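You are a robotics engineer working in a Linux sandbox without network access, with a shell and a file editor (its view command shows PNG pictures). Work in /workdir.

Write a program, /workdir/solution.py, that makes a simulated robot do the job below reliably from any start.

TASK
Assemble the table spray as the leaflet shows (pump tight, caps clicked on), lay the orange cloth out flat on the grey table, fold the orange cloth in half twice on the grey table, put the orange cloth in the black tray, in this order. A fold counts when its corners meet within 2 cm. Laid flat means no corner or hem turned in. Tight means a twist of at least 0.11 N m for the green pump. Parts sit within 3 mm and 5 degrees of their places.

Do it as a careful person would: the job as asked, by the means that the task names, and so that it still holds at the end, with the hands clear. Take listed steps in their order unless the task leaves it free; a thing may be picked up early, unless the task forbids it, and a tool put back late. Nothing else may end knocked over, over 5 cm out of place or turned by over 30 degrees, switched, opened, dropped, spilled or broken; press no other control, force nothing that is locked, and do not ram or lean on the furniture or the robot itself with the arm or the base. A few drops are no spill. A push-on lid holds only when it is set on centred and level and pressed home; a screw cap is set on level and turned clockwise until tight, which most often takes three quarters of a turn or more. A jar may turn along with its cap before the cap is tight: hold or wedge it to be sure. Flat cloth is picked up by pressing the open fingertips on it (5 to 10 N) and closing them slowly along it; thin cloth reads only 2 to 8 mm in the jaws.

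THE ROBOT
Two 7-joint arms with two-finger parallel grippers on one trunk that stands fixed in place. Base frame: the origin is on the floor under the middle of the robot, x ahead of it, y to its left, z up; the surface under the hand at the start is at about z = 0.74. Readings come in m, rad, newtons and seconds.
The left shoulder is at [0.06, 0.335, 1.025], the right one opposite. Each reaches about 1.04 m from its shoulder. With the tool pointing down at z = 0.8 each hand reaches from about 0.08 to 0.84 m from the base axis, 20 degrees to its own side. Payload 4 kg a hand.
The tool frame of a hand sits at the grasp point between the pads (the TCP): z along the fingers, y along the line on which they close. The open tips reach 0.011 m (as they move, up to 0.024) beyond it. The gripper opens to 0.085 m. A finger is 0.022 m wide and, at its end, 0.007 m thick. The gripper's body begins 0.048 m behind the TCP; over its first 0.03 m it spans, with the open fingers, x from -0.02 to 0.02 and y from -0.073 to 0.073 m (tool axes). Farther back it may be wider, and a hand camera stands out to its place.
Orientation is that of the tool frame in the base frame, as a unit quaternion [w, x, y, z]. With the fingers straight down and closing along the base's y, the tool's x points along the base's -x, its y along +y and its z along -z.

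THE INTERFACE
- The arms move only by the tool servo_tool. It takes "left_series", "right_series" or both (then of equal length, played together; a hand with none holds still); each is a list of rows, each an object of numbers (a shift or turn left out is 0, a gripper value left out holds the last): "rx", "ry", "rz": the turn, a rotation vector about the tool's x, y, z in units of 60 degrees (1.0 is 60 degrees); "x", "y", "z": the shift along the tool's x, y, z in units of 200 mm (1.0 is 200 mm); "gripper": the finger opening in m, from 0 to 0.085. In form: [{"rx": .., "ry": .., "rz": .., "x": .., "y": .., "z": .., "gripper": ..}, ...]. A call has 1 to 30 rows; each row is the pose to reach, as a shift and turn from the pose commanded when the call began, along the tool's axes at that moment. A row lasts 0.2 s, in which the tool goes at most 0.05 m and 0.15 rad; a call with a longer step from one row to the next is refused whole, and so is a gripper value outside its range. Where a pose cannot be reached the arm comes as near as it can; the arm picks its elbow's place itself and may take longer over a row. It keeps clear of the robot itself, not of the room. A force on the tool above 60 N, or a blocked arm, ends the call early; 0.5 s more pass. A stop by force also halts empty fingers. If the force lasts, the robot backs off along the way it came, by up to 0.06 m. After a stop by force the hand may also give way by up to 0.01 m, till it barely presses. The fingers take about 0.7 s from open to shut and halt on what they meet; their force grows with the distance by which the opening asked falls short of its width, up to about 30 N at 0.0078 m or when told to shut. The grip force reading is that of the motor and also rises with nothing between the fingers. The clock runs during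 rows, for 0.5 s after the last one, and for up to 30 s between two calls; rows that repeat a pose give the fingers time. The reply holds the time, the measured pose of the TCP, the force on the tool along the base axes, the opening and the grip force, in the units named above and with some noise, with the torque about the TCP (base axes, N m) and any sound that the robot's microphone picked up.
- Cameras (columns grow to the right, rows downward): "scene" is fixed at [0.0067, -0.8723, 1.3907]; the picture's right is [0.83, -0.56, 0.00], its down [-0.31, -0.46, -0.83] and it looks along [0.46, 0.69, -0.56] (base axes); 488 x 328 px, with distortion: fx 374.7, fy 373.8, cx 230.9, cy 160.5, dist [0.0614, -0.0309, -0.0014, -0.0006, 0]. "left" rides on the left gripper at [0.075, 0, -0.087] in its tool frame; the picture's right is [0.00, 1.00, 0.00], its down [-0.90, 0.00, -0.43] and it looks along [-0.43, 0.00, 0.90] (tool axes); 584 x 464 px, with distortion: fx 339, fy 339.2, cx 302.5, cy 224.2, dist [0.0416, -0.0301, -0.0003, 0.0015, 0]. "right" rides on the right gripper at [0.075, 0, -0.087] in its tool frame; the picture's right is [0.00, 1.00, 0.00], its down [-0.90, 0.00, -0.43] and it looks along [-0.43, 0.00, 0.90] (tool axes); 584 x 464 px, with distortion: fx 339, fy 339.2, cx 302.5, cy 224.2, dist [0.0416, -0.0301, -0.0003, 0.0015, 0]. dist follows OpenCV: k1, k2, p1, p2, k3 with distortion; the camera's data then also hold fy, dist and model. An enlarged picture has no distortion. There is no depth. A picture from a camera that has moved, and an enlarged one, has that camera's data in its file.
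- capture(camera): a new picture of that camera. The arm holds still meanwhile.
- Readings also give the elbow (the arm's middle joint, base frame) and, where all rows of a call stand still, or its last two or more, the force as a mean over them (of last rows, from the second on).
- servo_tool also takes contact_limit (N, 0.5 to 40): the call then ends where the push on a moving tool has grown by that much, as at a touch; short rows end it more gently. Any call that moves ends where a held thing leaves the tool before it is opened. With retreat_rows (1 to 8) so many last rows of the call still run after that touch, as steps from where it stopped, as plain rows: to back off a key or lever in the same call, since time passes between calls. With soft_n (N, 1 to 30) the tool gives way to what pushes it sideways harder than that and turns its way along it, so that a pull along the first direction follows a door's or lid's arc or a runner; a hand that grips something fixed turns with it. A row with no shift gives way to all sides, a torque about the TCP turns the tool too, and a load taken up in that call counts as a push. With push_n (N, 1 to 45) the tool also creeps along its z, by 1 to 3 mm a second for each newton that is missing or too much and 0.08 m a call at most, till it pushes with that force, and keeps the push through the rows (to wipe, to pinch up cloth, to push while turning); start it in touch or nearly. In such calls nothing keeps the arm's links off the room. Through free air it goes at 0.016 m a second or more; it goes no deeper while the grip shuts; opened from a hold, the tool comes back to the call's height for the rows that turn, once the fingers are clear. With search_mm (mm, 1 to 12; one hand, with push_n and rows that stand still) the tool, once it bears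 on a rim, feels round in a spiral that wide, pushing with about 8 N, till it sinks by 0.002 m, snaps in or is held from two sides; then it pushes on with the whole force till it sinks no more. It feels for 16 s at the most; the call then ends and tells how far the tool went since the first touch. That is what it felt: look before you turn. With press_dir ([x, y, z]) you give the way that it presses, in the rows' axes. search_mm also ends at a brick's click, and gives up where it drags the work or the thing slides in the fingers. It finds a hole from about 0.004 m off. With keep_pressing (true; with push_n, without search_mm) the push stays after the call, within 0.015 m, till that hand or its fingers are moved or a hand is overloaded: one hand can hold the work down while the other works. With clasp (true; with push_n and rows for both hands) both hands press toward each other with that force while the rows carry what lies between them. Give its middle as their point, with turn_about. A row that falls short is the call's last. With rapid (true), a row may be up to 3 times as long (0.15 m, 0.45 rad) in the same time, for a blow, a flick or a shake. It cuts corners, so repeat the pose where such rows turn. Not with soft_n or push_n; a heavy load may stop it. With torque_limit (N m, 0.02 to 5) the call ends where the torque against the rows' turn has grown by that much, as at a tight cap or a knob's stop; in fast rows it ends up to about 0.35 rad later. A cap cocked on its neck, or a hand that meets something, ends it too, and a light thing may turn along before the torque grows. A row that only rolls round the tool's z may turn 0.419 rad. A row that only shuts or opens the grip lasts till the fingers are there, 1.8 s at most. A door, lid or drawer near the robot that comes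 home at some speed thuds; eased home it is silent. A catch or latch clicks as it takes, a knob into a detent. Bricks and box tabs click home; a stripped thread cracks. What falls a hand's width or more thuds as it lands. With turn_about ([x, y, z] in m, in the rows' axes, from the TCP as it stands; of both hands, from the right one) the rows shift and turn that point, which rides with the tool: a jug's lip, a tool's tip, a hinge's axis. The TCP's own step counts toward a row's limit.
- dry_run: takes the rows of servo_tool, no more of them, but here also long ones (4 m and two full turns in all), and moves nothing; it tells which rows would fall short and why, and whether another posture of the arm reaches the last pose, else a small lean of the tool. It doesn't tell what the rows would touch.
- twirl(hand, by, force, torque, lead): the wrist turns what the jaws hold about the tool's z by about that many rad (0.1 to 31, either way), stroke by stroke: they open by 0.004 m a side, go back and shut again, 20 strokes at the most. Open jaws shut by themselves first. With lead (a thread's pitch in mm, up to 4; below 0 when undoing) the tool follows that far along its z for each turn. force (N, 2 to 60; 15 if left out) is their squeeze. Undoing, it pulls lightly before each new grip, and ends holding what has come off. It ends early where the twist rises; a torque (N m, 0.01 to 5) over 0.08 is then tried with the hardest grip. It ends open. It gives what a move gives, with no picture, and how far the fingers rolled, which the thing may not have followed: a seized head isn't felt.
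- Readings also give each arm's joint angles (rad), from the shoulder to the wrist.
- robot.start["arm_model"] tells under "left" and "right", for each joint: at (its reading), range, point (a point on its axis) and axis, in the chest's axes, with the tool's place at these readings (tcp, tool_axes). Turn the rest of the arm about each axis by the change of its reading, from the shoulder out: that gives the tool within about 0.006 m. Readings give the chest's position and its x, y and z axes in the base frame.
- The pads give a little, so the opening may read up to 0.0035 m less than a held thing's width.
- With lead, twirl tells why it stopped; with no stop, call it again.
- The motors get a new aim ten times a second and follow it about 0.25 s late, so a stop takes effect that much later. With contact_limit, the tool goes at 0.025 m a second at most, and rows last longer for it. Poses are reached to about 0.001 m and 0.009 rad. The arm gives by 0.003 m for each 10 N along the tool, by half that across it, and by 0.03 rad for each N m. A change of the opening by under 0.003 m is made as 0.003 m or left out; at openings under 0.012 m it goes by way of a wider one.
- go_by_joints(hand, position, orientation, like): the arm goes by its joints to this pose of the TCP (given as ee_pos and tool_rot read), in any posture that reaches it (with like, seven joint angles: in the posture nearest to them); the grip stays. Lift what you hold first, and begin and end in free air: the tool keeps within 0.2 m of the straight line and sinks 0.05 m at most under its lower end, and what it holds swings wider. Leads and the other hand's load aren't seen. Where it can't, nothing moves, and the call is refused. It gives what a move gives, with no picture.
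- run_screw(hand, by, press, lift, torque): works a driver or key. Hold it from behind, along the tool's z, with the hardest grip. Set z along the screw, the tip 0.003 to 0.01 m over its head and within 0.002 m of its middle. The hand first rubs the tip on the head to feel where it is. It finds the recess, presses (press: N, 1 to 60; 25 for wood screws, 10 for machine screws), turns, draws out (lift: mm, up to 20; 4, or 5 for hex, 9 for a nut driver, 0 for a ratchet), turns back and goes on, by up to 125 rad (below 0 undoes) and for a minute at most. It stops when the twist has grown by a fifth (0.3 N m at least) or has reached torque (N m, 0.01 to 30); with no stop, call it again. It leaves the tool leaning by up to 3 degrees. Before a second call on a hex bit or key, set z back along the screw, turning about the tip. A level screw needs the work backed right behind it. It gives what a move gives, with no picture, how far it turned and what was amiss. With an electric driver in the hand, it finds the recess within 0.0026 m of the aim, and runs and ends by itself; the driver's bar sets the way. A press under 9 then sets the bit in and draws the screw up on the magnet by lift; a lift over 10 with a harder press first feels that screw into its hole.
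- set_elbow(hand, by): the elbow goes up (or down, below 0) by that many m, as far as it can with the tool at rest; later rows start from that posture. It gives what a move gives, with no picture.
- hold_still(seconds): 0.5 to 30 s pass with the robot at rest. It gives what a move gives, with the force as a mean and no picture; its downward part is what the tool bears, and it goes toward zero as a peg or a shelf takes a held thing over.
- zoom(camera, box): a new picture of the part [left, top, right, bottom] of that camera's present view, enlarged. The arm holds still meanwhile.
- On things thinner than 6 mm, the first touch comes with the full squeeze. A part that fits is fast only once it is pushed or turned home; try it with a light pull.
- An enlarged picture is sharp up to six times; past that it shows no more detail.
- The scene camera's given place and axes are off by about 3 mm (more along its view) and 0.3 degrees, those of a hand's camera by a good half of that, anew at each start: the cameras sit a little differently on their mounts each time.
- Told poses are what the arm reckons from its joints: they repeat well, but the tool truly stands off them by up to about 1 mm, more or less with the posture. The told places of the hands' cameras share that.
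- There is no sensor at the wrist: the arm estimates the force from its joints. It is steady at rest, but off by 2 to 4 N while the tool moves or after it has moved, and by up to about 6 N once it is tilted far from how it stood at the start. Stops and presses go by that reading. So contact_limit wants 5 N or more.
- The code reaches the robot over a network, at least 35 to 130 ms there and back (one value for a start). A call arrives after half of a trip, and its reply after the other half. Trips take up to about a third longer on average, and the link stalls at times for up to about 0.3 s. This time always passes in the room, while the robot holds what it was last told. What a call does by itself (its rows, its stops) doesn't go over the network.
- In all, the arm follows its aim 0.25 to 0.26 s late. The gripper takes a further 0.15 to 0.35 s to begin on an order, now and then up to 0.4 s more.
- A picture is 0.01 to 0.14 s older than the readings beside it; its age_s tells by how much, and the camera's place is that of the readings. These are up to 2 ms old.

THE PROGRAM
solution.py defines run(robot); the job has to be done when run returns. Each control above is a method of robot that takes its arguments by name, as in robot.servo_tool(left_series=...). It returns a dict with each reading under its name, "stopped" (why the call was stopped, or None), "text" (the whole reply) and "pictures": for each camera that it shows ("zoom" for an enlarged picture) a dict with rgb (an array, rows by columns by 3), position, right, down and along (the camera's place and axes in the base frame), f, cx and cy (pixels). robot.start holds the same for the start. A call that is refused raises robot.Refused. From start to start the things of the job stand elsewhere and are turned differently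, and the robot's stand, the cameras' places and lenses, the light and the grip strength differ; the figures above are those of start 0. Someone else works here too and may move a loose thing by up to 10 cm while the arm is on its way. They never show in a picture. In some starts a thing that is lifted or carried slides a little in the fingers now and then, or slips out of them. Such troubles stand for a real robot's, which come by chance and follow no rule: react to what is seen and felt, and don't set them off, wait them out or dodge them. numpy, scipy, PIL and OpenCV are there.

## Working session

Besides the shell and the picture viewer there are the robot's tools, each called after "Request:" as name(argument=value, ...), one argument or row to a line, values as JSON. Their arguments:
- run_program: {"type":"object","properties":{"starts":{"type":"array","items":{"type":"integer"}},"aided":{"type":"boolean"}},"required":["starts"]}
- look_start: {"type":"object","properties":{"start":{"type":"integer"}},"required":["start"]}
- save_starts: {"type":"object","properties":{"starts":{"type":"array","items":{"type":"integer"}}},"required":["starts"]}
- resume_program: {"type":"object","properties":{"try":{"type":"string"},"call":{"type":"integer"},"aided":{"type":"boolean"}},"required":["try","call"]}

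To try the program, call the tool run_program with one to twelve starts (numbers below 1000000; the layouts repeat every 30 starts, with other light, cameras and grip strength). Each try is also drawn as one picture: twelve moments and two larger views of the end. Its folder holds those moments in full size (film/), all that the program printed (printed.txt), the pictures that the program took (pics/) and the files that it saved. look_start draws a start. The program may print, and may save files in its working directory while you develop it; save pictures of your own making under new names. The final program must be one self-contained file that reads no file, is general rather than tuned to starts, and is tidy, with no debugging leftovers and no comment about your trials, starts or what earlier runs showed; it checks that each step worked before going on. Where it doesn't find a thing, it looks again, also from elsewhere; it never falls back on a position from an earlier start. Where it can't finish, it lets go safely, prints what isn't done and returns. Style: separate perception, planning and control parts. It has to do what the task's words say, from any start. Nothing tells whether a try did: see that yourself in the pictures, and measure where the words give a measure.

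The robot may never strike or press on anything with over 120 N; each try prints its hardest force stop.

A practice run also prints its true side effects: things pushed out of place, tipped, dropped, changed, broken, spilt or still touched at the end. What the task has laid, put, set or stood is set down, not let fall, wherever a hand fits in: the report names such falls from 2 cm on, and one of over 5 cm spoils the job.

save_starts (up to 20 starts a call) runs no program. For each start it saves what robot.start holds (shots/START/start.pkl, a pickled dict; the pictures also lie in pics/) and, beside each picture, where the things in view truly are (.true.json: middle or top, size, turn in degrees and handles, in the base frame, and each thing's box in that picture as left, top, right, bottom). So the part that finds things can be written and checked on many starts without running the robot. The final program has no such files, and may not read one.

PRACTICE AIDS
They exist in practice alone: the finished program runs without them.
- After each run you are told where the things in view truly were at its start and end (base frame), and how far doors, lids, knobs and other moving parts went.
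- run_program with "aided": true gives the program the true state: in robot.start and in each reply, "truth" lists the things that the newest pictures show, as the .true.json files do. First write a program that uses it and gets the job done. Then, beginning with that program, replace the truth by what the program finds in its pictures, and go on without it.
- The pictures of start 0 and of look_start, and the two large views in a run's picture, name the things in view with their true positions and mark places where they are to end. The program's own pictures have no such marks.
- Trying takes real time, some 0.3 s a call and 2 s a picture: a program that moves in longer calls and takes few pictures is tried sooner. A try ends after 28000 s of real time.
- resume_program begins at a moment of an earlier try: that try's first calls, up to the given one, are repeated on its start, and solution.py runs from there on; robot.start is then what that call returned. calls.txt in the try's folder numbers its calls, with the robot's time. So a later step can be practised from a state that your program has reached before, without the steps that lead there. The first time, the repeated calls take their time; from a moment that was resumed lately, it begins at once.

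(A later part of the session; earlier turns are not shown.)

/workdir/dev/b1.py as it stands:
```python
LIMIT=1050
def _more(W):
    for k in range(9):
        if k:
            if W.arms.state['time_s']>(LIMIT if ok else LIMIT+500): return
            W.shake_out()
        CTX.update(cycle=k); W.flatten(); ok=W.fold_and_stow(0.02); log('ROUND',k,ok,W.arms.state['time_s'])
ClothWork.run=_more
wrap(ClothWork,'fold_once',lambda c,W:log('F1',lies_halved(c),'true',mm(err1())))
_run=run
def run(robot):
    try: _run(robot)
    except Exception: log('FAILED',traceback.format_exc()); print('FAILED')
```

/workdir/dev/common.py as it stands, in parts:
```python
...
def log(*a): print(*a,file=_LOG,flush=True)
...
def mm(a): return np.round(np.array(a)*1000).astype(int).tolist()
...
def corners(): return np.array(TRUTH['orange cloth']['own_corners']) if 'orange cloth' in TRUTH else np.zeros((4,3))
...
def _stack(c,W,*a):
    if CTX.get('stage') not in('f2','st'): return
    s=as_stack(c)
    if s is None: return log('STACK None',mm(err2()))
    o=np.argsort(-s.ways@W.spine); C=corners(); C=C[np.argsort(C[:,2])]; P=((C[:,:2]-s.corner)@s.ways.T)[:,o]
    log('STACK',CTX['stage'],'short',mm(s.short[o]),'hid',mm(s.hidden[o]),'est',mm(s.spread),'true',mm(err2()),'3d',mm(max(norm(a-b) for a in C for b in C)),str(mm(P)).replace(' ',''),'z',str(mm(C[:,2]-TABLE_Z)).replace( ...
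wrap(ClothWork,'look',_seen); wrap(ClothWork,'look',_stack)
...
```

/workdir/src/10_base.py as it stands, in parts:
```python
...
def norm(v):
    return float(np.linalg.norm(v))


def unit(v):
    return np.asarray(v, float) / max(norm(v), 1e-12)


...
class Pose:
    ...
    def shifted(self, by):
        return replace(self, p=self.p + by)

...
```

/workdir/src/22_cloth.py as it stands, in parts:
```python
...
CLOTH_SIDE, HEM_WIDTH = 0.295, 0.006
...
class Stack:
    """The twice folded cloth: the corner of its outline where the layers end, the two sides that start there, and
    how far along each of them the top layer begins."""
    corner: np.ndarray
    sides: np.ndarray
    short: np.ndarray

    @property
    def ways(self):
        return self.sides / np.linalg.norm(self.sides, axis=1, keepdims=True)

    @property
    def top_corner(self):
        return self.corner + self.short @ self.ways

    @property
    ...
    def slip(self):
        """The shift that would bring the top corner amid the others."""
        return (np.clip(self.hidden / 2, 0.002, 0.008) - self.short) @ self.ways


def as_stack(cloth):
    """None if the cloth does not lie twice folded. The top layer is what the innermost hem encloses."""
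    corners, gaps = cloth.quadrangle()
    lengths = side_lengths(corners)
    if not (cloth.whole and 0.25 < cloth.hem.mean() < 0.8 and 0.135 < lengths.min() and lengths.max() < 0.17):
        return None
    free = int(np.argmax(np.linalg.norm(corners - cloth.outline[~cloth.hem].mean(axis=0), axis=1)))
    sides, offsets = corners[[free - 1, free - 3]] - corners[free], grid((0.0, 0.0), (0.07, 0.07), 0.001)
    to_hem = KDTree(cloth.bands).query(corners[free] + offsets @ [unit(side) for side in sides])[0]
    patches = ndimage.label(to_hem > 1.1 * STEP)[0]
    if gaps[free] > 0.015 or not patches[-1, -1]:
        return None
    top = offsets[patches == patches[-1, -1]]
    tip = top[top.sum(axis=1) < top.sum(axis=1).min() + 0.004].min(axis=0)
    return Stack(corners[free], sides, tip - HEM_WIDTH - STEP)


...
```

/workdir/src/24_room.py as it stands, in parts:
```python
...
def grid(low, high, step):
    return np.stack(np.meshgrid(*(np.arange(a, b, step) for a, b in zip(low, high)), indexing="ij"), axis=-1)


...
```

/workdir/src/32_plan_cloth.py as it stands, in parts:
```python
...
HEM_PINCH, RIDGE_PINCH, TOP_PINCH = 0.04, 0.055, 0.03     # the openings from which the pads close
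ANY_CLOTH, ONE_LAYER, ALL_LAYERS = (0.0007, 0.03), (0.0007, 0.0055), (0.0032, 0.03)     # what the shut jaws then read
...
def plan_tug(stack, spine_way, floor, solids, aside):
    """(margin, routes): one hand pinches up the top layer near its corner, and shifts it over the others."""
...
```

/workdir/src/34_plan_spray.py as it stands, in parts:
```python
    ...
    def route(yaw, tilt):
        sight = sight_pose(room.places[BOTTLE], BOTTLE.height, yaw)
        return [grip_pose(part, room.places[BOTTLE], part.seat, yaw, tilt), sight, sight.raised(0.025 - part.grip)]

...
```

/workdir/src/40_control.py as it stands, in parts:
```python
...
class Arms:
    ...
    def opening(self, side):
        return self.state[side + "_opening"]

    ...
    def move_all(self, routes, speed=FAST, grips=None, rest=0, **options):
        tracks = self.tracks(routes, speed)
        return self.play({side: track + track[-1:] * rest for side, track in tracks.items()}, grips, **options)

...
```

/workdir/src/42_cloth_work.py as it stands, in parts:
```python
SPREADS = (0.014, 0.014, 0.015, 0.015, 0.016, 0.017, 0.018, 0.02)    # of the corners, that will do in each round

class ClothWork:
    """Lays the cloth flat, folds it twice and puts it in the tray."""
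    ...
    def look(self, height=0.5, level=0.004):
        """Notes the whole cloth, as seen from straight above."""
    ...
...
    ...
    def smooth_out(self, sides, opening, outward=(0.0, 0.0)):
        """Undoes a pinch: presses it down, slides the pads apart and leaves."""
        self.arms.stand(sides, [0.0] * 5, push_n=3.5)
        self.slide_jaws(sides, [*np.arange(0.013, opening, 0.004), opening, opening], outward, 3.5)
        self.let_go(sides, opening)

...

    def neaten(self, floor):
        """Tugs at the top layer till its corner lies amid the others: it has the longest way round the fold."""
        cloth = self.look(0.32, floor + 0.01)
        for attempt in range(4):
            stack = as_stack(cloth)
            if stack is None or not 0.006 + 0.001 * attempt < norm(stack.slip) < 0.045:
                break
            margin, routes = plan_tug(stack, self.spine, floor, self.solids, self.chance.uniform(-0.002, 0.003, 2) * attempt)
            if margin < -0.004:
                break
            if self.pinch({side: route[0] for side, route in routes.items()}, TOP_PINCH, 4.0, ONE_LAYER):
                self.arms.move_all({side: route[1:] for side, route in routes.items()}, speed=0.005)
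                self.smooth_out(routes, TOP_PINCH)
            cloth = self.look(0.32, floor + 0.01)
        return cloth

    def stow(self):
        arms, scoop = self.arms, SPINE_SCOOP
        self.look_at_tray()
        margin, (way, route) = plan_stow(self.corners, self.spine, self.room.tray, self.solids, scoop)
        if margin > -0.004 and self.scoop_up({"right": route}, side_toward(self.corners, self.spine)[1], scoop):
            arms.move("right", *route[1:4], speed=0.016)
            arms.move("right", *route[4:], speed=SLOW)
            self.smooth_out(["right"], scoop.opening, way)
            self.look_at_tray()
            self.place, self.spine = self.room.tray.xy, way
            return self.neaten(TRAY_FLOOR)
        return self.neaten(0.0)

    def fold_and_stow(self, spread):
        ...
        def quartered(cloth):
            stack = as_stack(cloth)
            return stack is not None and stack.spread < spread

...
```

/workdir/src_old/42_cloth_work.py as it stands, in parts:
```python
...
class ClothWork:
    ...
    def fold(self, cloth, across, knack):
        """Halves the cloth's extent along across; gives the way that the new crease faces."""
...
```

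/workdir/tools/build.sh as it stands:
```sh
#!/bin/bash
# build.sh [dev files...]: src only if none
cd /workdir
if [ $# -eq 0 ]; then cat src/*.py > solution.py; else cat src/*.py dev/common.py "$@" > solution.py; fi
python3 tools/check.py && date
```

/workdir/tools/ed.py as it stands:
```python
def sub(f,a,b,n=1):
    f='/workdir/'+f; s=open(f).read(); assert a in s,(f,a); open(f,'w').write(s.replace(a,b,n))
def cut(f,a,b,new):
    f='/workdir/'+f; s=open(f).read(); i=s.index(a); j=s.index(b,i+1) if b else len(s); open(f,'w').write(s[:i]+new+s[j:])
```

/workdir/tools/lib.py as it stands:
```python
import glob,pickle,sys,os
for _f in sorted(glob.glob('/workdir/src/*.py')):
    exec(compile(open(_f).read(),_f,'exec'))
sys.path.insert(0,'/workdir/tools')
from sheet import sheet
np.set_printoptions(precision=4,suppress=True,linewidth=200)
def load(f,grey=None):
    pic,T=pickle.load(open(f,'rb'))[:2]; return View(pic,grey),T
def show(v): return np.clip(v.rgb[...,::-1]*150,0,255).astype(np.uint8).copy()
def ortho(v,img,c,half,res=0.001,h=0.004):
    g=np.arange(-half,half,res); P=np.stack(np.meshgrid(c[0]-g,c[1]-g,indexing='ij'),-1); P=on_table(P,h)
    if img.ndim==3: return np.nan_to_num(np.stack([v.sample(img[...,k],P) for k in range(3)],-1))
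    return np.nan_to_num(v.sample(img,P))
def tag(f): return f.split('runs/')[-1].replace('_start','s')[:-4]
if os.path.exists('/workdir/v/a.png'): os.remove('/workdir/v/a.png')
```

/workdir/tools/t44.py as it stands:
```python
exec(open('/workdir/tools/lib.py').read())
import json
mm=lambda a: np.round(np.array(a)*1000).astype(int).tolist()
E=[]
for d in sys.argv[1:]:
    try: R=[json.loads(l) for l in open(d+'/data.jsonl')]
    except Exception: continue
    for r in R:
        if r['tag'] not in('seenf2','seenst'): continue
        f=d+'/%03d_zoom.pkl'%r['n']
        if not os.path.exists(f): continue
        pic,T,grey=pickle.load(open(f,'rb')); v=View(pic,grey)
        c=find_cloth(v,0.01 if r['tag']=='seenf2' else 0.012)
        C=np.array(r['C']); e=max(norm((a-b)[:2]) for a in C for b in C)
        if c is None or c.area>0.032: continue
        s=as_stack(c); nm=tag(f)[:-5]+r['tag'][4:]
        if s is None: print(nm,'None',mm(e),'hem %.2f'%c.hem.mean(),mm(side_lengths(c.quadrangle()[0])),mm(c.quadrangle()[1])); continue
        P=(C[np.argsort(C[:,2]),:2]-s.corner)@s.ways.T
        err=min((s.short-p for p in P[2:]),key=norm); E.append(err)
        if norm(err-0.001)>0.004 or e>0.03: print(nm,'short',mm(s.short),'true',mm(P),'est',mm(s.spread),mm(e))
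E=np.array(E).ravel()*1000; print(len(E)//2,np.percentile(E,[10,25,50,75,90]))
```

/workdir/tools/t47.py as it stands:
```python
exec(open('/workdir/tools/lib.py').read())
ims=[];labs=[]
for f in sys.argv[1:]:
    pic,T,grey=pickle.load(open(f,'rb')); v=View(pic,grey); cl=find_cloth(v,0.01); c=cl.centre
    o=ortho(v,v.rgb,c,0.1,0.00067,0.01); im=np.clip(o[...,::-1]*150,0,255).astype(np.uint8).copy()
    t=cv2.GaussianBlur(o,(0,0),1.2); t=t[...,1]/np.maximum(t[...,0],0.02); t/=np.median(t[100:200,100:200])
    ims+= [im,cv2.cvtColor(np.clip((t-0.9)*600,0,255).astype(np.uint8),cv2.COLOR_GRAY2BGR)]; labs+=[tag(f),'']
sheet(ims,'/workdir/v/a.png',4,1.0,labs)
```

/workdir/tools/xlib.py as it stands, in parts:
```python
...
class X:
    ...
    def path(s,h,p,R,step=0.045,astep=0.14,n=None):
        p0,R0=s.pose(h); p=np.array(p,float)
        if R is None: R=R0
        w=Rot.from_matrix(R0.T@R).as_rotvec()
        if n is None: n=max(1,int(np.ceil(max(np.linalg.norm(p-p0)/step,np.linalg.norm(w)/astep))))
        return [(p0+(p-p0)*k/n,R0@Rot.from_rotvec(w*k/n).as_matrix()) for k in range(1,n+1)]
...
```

```bash
cd /workdir && sed -i 's/to_hem > 1.1 \* STEP/to_hem > HEM_WIDTH/; s/tip - HEM_WIDTH - STEP)/tip - 2 * HEM_WIDTH)/; s/grid((0.0, 0.0), (0.07, 0.07), 0.001)/grid((0.0, 0.0), (0.075, 0.075), 0.001)/' src/22_cloth.py && python3 tools/t44.py runs/06* runs/034* 2>&1 | sed 's/, /,/g'; python3 tools/t47.py runs/034_start95/360_zoom.pkl runs/034_start95/489_zoom.pkl runs/034_start96/337_zoom.pkl runs/034_start107/266_zoom.pkl
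```

```text
061s60/041f2 None 9 hem 0.21 [145,99,159,106] [1,6,0,14]
062s60/098st None 46 hem 0.54 [177,134,151,145] [4,3,3,2]
034s101/259st short [3,8] true [[-3,7],[2,14],[-1,2],[3,11]] est 9 12
034s101/363f2 None 30 hem 0.52 [156,172,149,145] [1,12,10,6]
034s101/454f2 short [2,7] true [[4,16],[3,15],[-1,2],[2,12]] est 7 15
034s107/266f2 short [5,3] true [[0,14],[5,14],[1,1],[8,3]] est 6 14
034s107/449f2 None 19 hem 0.50 [149,158,148,139] [0,8,3,3]
034s107/463st short [15,10] true [[7,1],[5,13],[0,4],[16,14]] est 18 19
034s110/293st short [11,2] true [[3,0],[3,-2],[0,2],[14,0]] est 11 14
034s110/379f2 short [17,7] true [[19,6],[18,0],[0,1],[20,8]] est 27 20
034s118/378f2 short [62,23] true [[13,6],[2,3],[22,5],[2,2]] est 66 20
034s93/366f2 short [14,13] true [[13,17],[8,1],[0,23],[19,15]] est 26 23
034s93/380st short [11,16] true [[15,-3],[6,1],[2,18],[18,14]] est 19 25
034s94/309f2 short [6,18] true [[8,13],[-2,15],[1,3],[6,22]] est 19 19
034s95/229f2 short [59,20] true [[-2,3],[13,1],[13,10],[1,-1]] est 62 17
034s95/243st short [13,17] true [[18,1],[2,4],[15,19],[2,8]] est 21 19
034s95/346f2 short [61,38] true [[14,1],[-1,4],[3,-3],[16,17]] est 72 24
034s95/360st short [14,23] true [[17,-3],[0,13],[1,13],[16,28]] est 27 31
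034s95/489st short [3,26] true [[4,9],[14,2],[3,17],[6,29]] est 28 29
034s96/337f2 short [15,2] true [[23,11],[20,3],[7,2],[26,20]] est 20 25
034s96/351st short [11,11] true [[8,7],[14,2],[1,3],[11,14]] est 19 15
034s99/627f2 short [31,20] true [[14,-1],[-2,6],[5,-2],[43,12]] est 37 46
49 [-2.8923 -1.6411 -0.6075  1.3194  2.6075]
```

View /workdir/v/a.png

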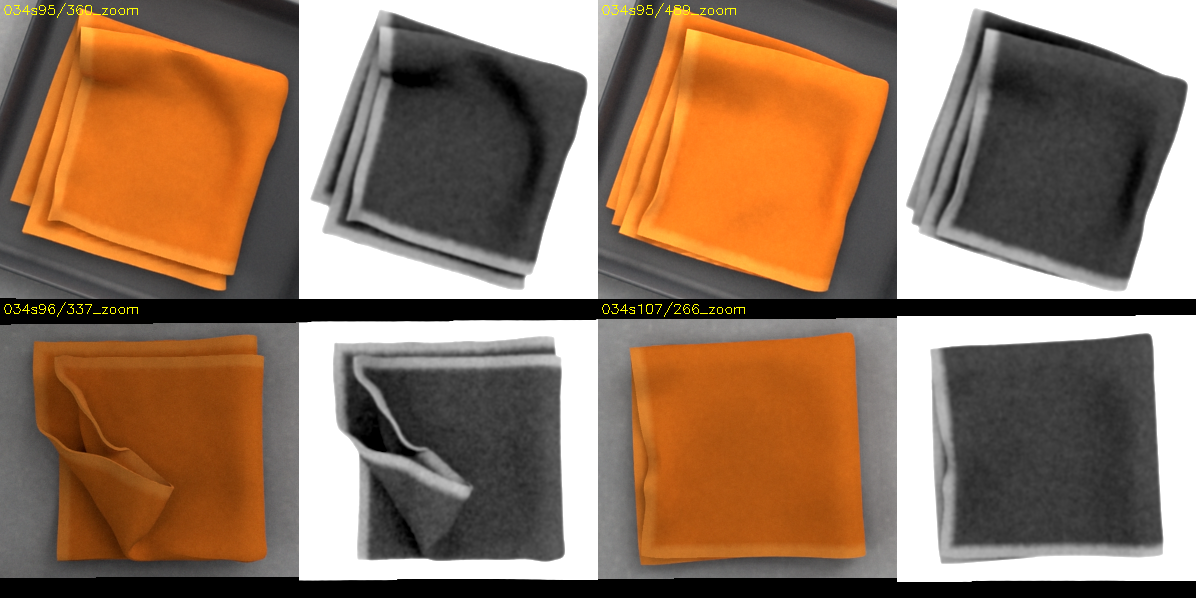

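```bash
cd /workdir && python3 - <<'E'
import sys; sys.path.insert(0,'tools')
from ed import *
f='src/22_cloth.py'
sub(f,'''the two sides that start there, and
    how far along each of them the top layer begins."""''','''the two sides that start there,
    how far along each of them the top layer begins, and whether its middle is free of hems that are turned back."""''')
sub(f,'''    short: np.ndarray
''','''    short: np.ndarray
    smooth: bool
''')
sub(f,'''    sides, offsets = corners[[free - 1, free - 3]] - corners[free], grid((0.0, 0.0), (0.075, 0.075), 0.001)
    to_hem = KDTree(cloth.bands).query(corners[free] + offsets @ [unit(side) for side in sides])[0]
    patches = ndimage.label(to_hem > HEM_WIDTH)[0]
''','''    sides, offsets = corners[[free - 1, free - 3]] - corners[free], grid((0.0, 0.0), (0.075, 0.075), 0.001)
    hems = (cloth.bands - corners[free]) @ np.linalg.inv([unit(side) for side in sides])
    patches = ndimage.label(KDTree(hems).query(offsets)[0] > HEM_WIDTH)[0]
''')
sub(f,"tip - 2 * HEM_WIDTH)","tip - 2 * HEM_WIDTH, np.count_nonzero(hems.min(axis=1) > 0.05) < 15)")
f='src/42_cloth_work.py'
cut(f,'    def neaten','    def stow','''    def tug(self, routes):
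        if self.pinch({side: route[0] for side, route in routes.items()}, TOP_PINCH, 4.0, ONE_LAYER):
            self.arms.move_all({side: route[1:] for side, route in routes.items()}, speed=0.005)
            self.smooth_out(routes, TOP_PINCH)

    def neaten(self, floor):
        """Tugs at the top layer till its corner lies amid the others: it has the longest way round the fold."""
        for attempt in range(5):
            stack = as_stack(self.look(0.32, floor + 0.01))
            if attempt == 4 or stack is None or stack.spread < NEAT or not 0.006 < norm(stack.slip) < 0.04:
                break
            margin, routes = plan_tug(stack, self.spine, floor, self.solids, self.chance.uniform(-0.002, 0.003, 2) * attempt)
            if margin < -0.004:
                break
            self.tug(routes)
        return self.room.cloth

''')
sub(f,"stack is not None and stack.spread < spread","stack is not None and stack.smooth and stack.spread < spread")
sub(f,"SPREADS =","NEAT = 0.011                                      # a spread of the corners that is not worth a tug\nSPREADS =")
sub('dev/common.py',"'est',mm(s.spread),","'' if s.smooth else 'ROUGH','est',mm(s.spread),")
open('dev/b1.py','a').write('''
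_rng=[None]
def _tug(W,routes):
    if _rng[0] is None: _rng[0]=np.random.default_rng(int(W.room.cloth.area*1e8))
    v='ABC'[_rng[0].integers(3)]; s=as_stack(W.room.cloth); along=s.ways[np.argmax(s.ways@W.spine)]
    before=corners(); top=int(np.argmin(np.linalg.norm(before[:,:2]-s.top_corner,axis=1)-0.5*before[:,2]))
    ok=W.pinch({side: route[0] for side, route in routes.items()},TOP_PINCH,4.0,ONE_LAYER); jaw=[W.arms.opening(h) for h in routes]
    if ok:
        back=np.r_[along*0.004*(v=='B'),0]
        W.arms.move_all({side:[route[1]]+[p.shifted(back) for p in route[2:]] for side,route in routes.items()},speed=0.005)
        W.smooth_out(routes,0.036 if v=='C' else TOP_PINCH,-along*(v=='B'))
    M=s.ways[np.argsort(-s.ways@W.spine)].T; D=(corners()-before)[:,:2]@M; base=D[np.argmin(before[:,2])]
    log('TUG',CTX['stage'],v,ok,mm(jaw),'want',mm(s.slip@M),'got',mm(D[top]-base),'base',mm(base),'all',str(mm(D[np.argsort(before[:,2])]-base)).replace(' ',''))
ClothWork.tug=_tug
''')
E
python3 tools/t44.py runs/062* runs/034_start96 | tail -4; tools/build.sh dev/b1.py
```

```text
062s60/098st None 46 hem 0.54 [177, 134, 151, 145] [4, 3, 3, 2]
034s96/337f2 short [15, 2] true [[23, 11], [20, 3], [7, 2], [26, 20]] est 20 25
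034s96/351st short [11, 11] true [[8, 7], [14, 2], [1, 3], [11, 14]] est 19 15
9 [-1.6931 -1.1586  0.0179  2.0335  3.0291]
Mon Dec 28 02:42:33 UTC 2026
```

```bash
cd /workdir; ls; wc -l src/* dev/*; cat dev/b1.py
```

```text
__pycache__
dev
log.txt
pics
runs
shots
solution.py
src
src_old
src_v2
start0
tools
v
     5 src/00_head.py
   118 src/10_base.py
    45 src/12_solids.py
    74 src/20_view.py
   194 src/22_cloth.py
    93 src/24_room.py
   120 src/26_parts.py
    46 src/28_survey.py
   111 src/30_planning.py
   321 src/32_plan_cloth.py
   125 src/34_plan_spray.py
   186 src/40_control.py
    56 src/41_survey.py
   250 src/42_cloth_work.py
   327 src/43_assembly.py
    16 src/50_job.py
    11 dev/asm1.py
    27 dev/b1.py
    42 dev/cloth1.py
    21 dev/cloth2.py
   110 dev/cloth3.py
    26 dev/cloth4.py
    28 dev/cloth5.py
   160 dev/clothlib.py
    15 dev/clothrec.py
    74 dev/common.py
    35 dev/cyc1.py
    34 dev/cyc2.py
    41 dev/f2.py
    33 dev/f3.py
    24 dev/f4.py
    24 dev/f5.py
    14 dev/fake.py
     5 dev/fold1.py
    15 dev/pinch1.py
    14 dev/rec.py
     5 dev/st1.py
     5 dev/st2.py
     1 dev/starts.py
    26 dev/surv1.py
     6 dev/tq.py
    30 dev/tray1.py
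    54 dev/turn1.py
    26 dev/turn2.py
    14 dev/vars.py
  3007 total
LIMIT=1050
def _more(W):
    for k in range(9):
        if k:
            if W.arms.state['time_s']>(LIMIT if ok else LIMIT+500): return
            W.shake_out()
        CTX.update(cycle=k); W.flatten(); ok=W.fold_and_stow(0.02); log('ROUND',k,ok,W.arms.state['time_s'])
ClothWork.run=_more
wrap(ClothWork,'fold_once',lambda c,W:log('F1',lies_halved(c),'true',mm(err1())))
_run=run
def run(robot):
    try: _run(robot)
    except Exception: log('FAILED',traceback.format_exc()); print('FAILED')

_rng=[None]
def _tug(W,routes):
    if _rng[0] is None: _rng[0]=np.random.default_rng(int(W.room.cloth.area*1e8))
    v='ABC'[_rng[0].integers(3)]; s=as_stack(W.room.cloth); along=s.ways[np.argmax(s.ways@W.spine)]
    before=corners(); top=int(np.argmin(np.linalg.norm(before[:,:2]-s.top_corner,axis=1)-0.5*before[:,2]))
    ok=W.pinch({side: route[0] for side, route in routes.items()},TOP_PINCH,4.0,ONE_LAYER); jaw=[W.arms.opening(h) for h in routes]
    if ok:
        back=np.r_[along*0.004*(v=='B'),0]
        W.arms.move_all({side:[route[1]]+[p.shifted(back) for p in route[2:]] for side,route in routes.items()},speed=0.005)
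        W.smooth_out(routes,0.036 if v=='C' else TOP_PINCH,-along*(v=='B'))
    M=s.ways[np.argsort(-s.ways@W.spine)].T; D=(corners()-before)[:,:2]@M; base=D[np.argmin(before[:,2])]
    log('TUG',CTX['stage'],v,ok,mm(jaw),'want',mm(s.slip@M),'got',mm(D[top]-base),'base',mm(base),'all',str(mm(D[np.argsort(before[:,2])]-base)).replace(' ',''))
ClothWork.tug=_tug
```

```bash
cd /workdir; cat src/42_cloth_work*; cat src/50_job*
```

```text
NEAT = 0.011                                      # a spread of the corners that is not worth a tug
SPREADS = (0.014, 0.014, 0.015, 0.015, 0.016, 0.017, 0.018, 0.02)    # of the corners, that will do in each round


class ClothWork:
    """Lays the cloth flat, folds it twice and puts it in the tray."""

    def __init__(self, arms, room):
        self.arms, self.room, self.mat = arms, room, room.mat
        self.place = room.cloth.centre            # where to look for the cloth
        self.spine = -LEFTWARD                    # the way that the second fold's crease faces
        self.chance = np.random.default_rng(0)

    @property
    def solids(self):
        return [replace(solid, hollow=True) if solid is self.room.tray else solid for solid in self.room.solids()]

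    @property
    def corners(self):
        return self.room.cloth.quadrangle()[0]

    # ---- looking

    def look(self, height=0.5, level=0.004):
        """Notes the whole cloth, as seen from straight above."""
        for spot in [self.place] + [self.place + 0.15 * heading(angle) for angle in (0, 90, 180, 270)]:
            for _ in range(3):
                side, pose = plan_view(spot, height, self.solids)
                self.arms.go({side: pose}, 0.085)
                view = self.arms.capture(side)
                cloth = find_cloth(view, level)
                if cloth is None:
                    break
                if cloth.whole and norm(cloth.centre - spot) < 0.05:
                    close = find_cloth(self.arms.zoom(side, view, on_table(cloth.outline), 14), level)
                    cloth = close if close is not None and close.whole else cloth
                    break
                spot, height = cloth.centre, height if cloth.whole else 0.55
            if cloth is not None:
                self.place, self.room.cloth = cloth.centre, cloth
                return cloth
        raise Trouble("the cloth is nowhere to be seen")

    def look_at_tray(self):
        for spot in [self.room.tray.xy + shift for shift in ((0.0, 0.0), (0.05, -0.08), (0.05, 0.08))]:
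            self.arms.go({"right": plan_view(spot, 0.44, self.solids, ["right"])[1]}, 0.085)
            clearness, tray = find_tray(self.arms.capture("right"))
            if clearness > CLEAR_TRAY:
                self.room.tray = tray
                return
        raise Trouble("the tray is nowhere to be seen")

    # ---- taking hold and letting go

    def slide_jaws(self, sides, openings, outward, press):
        """Changes the opening with the pads pressed down. The pad that is farther from outward stays in its place;
        with no outward, both move. Tells whether that ran to its end."""
        arms, tracks = self.arms, {}
        for side in sides:
            pose, first = arms.pose(side), max(arms.opening(side), 0.008)
            tracks[side] = [pose.shifted(np.r_[outward, 0.0] * (max(opening, 0.008) - first) / 2) for opening in openings]
        return not arms.play(tracks, dict.fromkeys(sides, openings), push_n=press)["stopped"]

    def pinch(self, poses, opening, press, jaws=ANY_CLOTH, outward=(0.0, 0.0)):
        """Presses the open pads on the cloth and closes them along it; tells whether the jaws then read as they should.
        If not, the hands are empty again."""
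        arms = self.arms
        if not arms.go({side: pose.raised(0.05) for side, pose in poses.items()}, opening):
            return False
        arms.move_all({side: [pose.raised(0.01)] for side, pose in poses.items()}, speed=0.012, contact_limit=15)
        if all(arms.reached(side, pose.raised(0.01)) for side, pose in poses.items()):
            arms.stand(poses, [opening] * 7, push_n=press)
            if not self.slide_jaws(poses, [*np.arange(opening, 0.012, -0.004)[1:], 0.0, 0.0, 0.0, 0.0], outward, press):
                arms.stand(poses, [0.0] * 4, push_n=press)
            if all(jaws[0] < arms.opening(side) < jaws[1] for side in poses):
                return True
            self.slide_jaws(poses, np.linspace(0.013, opening, 8), outward, 4.0)
        self.let_go(poses, opening)
        return False

    def scoop_up(self, routes, outward, scoop):
        return self.pinch({side: route[0] for side, route in routes.items()}, scoop.opening, scoop.press, ALL_LAYERS, outward)

    def let_go(self, sides, opening):
        arms = self.arms
        arms.stand(sides, [opening])
        backed = {side: arms.pose(side).shifted(-0.035 * arms.pose(side).axes[:, 2]) for side in sides}
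        arms.move_all({side: [pose, pose.raised(0.06)] for side, pose in backed.items()}, speed=0.015)

    def smooth_out(self, sides, opening, outward=(0.0, 0.0)):
        """Undoes a pinch: presses it down, slides the pads apart and leaves."""
        self.arms.stand(sides, [0.0] * 5, push_n=3.5)
        self.slide_jaws(sides, [*np.arange(0.013, opening, 0.004), opening, opening], outward, 3.5)
        self.let_go(sides, opening)

    def draw_down(self, routes, speed, opening=0.055):
        """Runs routes that end in a stroke, with a rest for the cloth to hang still, and lets go."""
        self.arms.move_all({side: route[:-4] for side, route in routes.items()}, speed=0.016, rest=2)
        self.arms.move_all({side: route[-4:] for side, route in routes.items()}, speed=speed)
        self.place = np.mean([(route[-1].p + 0.5 * route[-4].p)[:2] / 1.5 for route in routes.values()], axis=0)
        self.let_go(routes, opening)

    # ---- laying it flat

    def stretch(self, hang, span, most):
        """Moves the hands apart until the cloth between them is taut; gives their distance then."""
        arms = self.arms
        for _ in range(3):
            arms.move_all(hang(most), speed=0.004, contact_limit=5)
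            line = arms.pose("left").p - arms.pose("right").p
            span = min(most, span + norm(line) - norm(hang(span)["left"][0].p - hang(span)["right"][0].p))
            if (arms.force("right") - arms.force("left")) @ unit(line) > 3.0 or span > most - 0.004:
                break
        return span - 0.004

    def lay(self, plan):
        """Lifts the cloth by two places, lets it hang and draws it down onto the mat; tells whether it got hold."""
        arms, mat = self.arms, self.mat
        if not self.pinch(plan.pinches, HEM_PINCH, 7.0):
            return False
        held = {side: arms.pose(side) for side in SIDES}
        slack = max(min(norm(held["left"].p[:2] - held["right"].p[:2]), plan.span) - 0.015, 0.11)

        def hang(span):
            return {side: [fingertips([mat.end - LAY_STROKE + 0.08, y + sign * (span - plan.span) / 2], 0.34,
                                      plan.hangs[side].yaw, plan.hangs[side].lean)]
                    for sign, (side, y) in zip((1, -1), hang_places(mat, plan.span, plan.corner_side).items())}

        arms.move_all(swing_round(held, {side: poses[0] for side, poses in hang(slack).items()}), speed=0.03)
        span = self.stretch(hang, slack, min(plan.span + 0.06, 0.29))
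        hanging = 0.27 + 0.35 * max(0.0, HOLD_SPAN - span)
        self.draw_down({side: lay_stroke(mat, y, plan.hangs[side].yaw, plan.hangs[side].lean, hanging)
                        for side, y in hang_places(mat, span, plan.corner_side).items()}, 0.016)
        return True

    def draw_out(self, spots, mat, hanging, opening=HEM_PINCH, jaws=ANY_CLOTH):
        routes = plan_draw_out(self.room.cloth, spots, mat, self.solids, hanging)
        held = self.pinch({side: route[0] for side, route in routes.items()}, opening, 5.0, jaws)
        if held:
            self.draw_down({side: route[1:] for side, route in routes.items()}, 0.02)
        return held

    def shake_out(self):
        """Lets the cloth hang from one layer, so that the others part from it."""
        for grasp in [(TOP_PINCH, ONE_LAYER)] * 2 + [(HEM_PINCH, ANY_CLOTH)] * 2:
            if self.draw_out(spots_near_corners(self.room.cloth, self.chance), self.mat, 0.32, *grasp):
                return
            self.look()

    def move_aside(self):
        """Lifts the cloth by its middle and puts it down beside the tray."""
        tray = self.room.tray
        rim = tray.xy[1] + TRAY_HALF * np.abs(heading(tray.angle)).sum()
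        for _ in range(3):
            spots = self.look().outline.mean(axis=0) + self.chance.uniform(-0.002, 0.002, (20, 2)) * np.arange(20)[:, None]
            if self.draw_out(spots, Mat(self.mat.end - 0.02, rim + 0.07), 0.26):
                break
        self.look()

    def flatten(self):
        """Lays the cloth out again and again until it is flat; when that brings nothing, shakes it out."""
        stale, largest, failed = 0, 0.0, []
        for _ in range(30):
            cloth = self.look()
            if lies_flat(cloth):
                return
            stale, largest = 0 if cloth.area > largest + 0.004 else stale + 1, max(largest, cloth.area)
            plan = plan_lay(cloth, self.mat, self.solids, self.chance, stale, failed) if stale < 3 else None
            if plan is None:
                self.shake_out()
                stale, largest, failed = 0, 0.0, []
            else:
                failed = [] if self.lay(plan) else failed + [pose.p[:2] for pose in plan.pinches.values()]
        raise Trouble("the cloth does not come to lie flat")

    # ---- folding it and putting it away

    def fold_once(self):
        margin, routes = plan_first_fold(self.corners, self.mat, self.room.tray, self.solids)
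        if margin > -0.004 and self.pinch({side: route[0] for side, route in routes.items()}, RIDGE_PINCH, 10.0):
            self.draw_down({side: route[1:] for side, route in routes.items()}, 0.011, 0.03)
        return self.look(0.44, 0.005)

    def fold_again(self):
        margin, (outward, routes) = plan_second_fold(self.corners, self.solids, END_SCOOP)
        if margin > -0.007 and self.scoop_up(routes, outward, END_SCOOP):
            self.arms.move_all({side: route[1:] for side, route in routes.items()}, speed=0.012, rest=1)
            self.let_go(routes, 0.07)
            self.place, self.spine = self.place - outward * CLOTH_SIDE / 4, outward
            return self.neaten(0.0)
        return self.look(0.44, 0.005)

    def tug(self, routes):
        if self.pinch({side: route[0] for side, route in routes.items()}, TOP_PINCH, 4.0, ONE_LAYER):
            self.arms.move_all({side: route[1:] for side, route in routes.items()}, speed=0.005)
            self.smooth_out(routes, TOP_PINCH)

    def neaten(self, floor):
        """Tugs at the top layer till its corner lies amid the others: it has the longest way round the fold."""
        for attempt in range(5):
            stack = as_stack(self.look(0.32, floor + 0.01))
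            if attempt == 4 or stack is None or stack.spread < NEAT or not 0.006 < norm(stack.slip) < 0.04:
                break
            margin, routes = plan_tug(stack, self.spine, floor, self.solids, self.chance.uniform(-0.002, 0.003, 2) * attempt)
            if margin < -0.004:
                break
            self.tug(routes)
        return self.room.cloth

    def stow(self):
        arms, scoop = self.arms, SPINE_SCOOP
        self.look_at_tray()
        margin, (way, route) = plan_stow(self.corners, self.spine, self.room.tray, self.solids, scoop)
        if margin > -0.004 and self.scoop_up({"right": route}, side_toward(self.corners, self.spine)[1], scoop):
            arms.move("right", *route[1:4], speed=0.016)
            arms.move("right", *route[4:], speed=SLOW)
            self.smooth_out(["right"], scoop.opening, way)
            self.look_at_tray()
            self.place, self.spine = self.room.tray.xy, way
            return self.neaten(TRAY_FLOOR)
        return self.neaten(0.0)

    def fold_and_stow(self, spread):
        """Goes from flat to put away; a step that leaves the cloth as it was is done again. Tells whether all went well."""
        def quartered(cloth):
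            stack = as_stack(cloth)
            return stack is not None and stack.smooth and stack.spread < spread

        def stowed(cloth):
            return quartered(cloth) and lies_in(cloth, self.room.tray)

        for step, ready, done in ((self.fold_once, lies_flat, lies_halved), (self.fold_again, lies_halved, quartered),
                                  (self.stow, quartered, stowed)):
            for _ in range(3):
                if done(step()) or not ready(self.room.cloth):
                    break
            if not done(self.room.cloth):
                return False
        return True

    def run(self):
        for spread in SPREADS:
            self.flatten()
            if self.fold_and_stow(spread):
                return
            if spread < SPREADS[-1]:
                self.shake_out()
        raise Trouble("the corners of the folds do not meet")


def run(robot):
    arms = Arms(robot)
    undone = ["assembling the spray", "laying the cloth flat, folding it twice and putting it in the tray"]
    try:
        room = survey(arms)
        room.mat = plan_mat(room.edge, room.fixtures())
        assembly = Assembly(arms, room)
        assembly.run()
        undone.pop(0)
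        assembly.set_aside(room.mat)
        room.mat = plan_mat(room.edge, room.solids())
        ClothWork(arms, room).run()
        print("The spray is assembled, and the cloth lies in the tray, folded twice.")
    except (Trouble, robot.Refused) as trouble:
        print(f"Stopped: {trouble}. Not done: {'; '.join(undone)}.")
    arms.withdraw()
```

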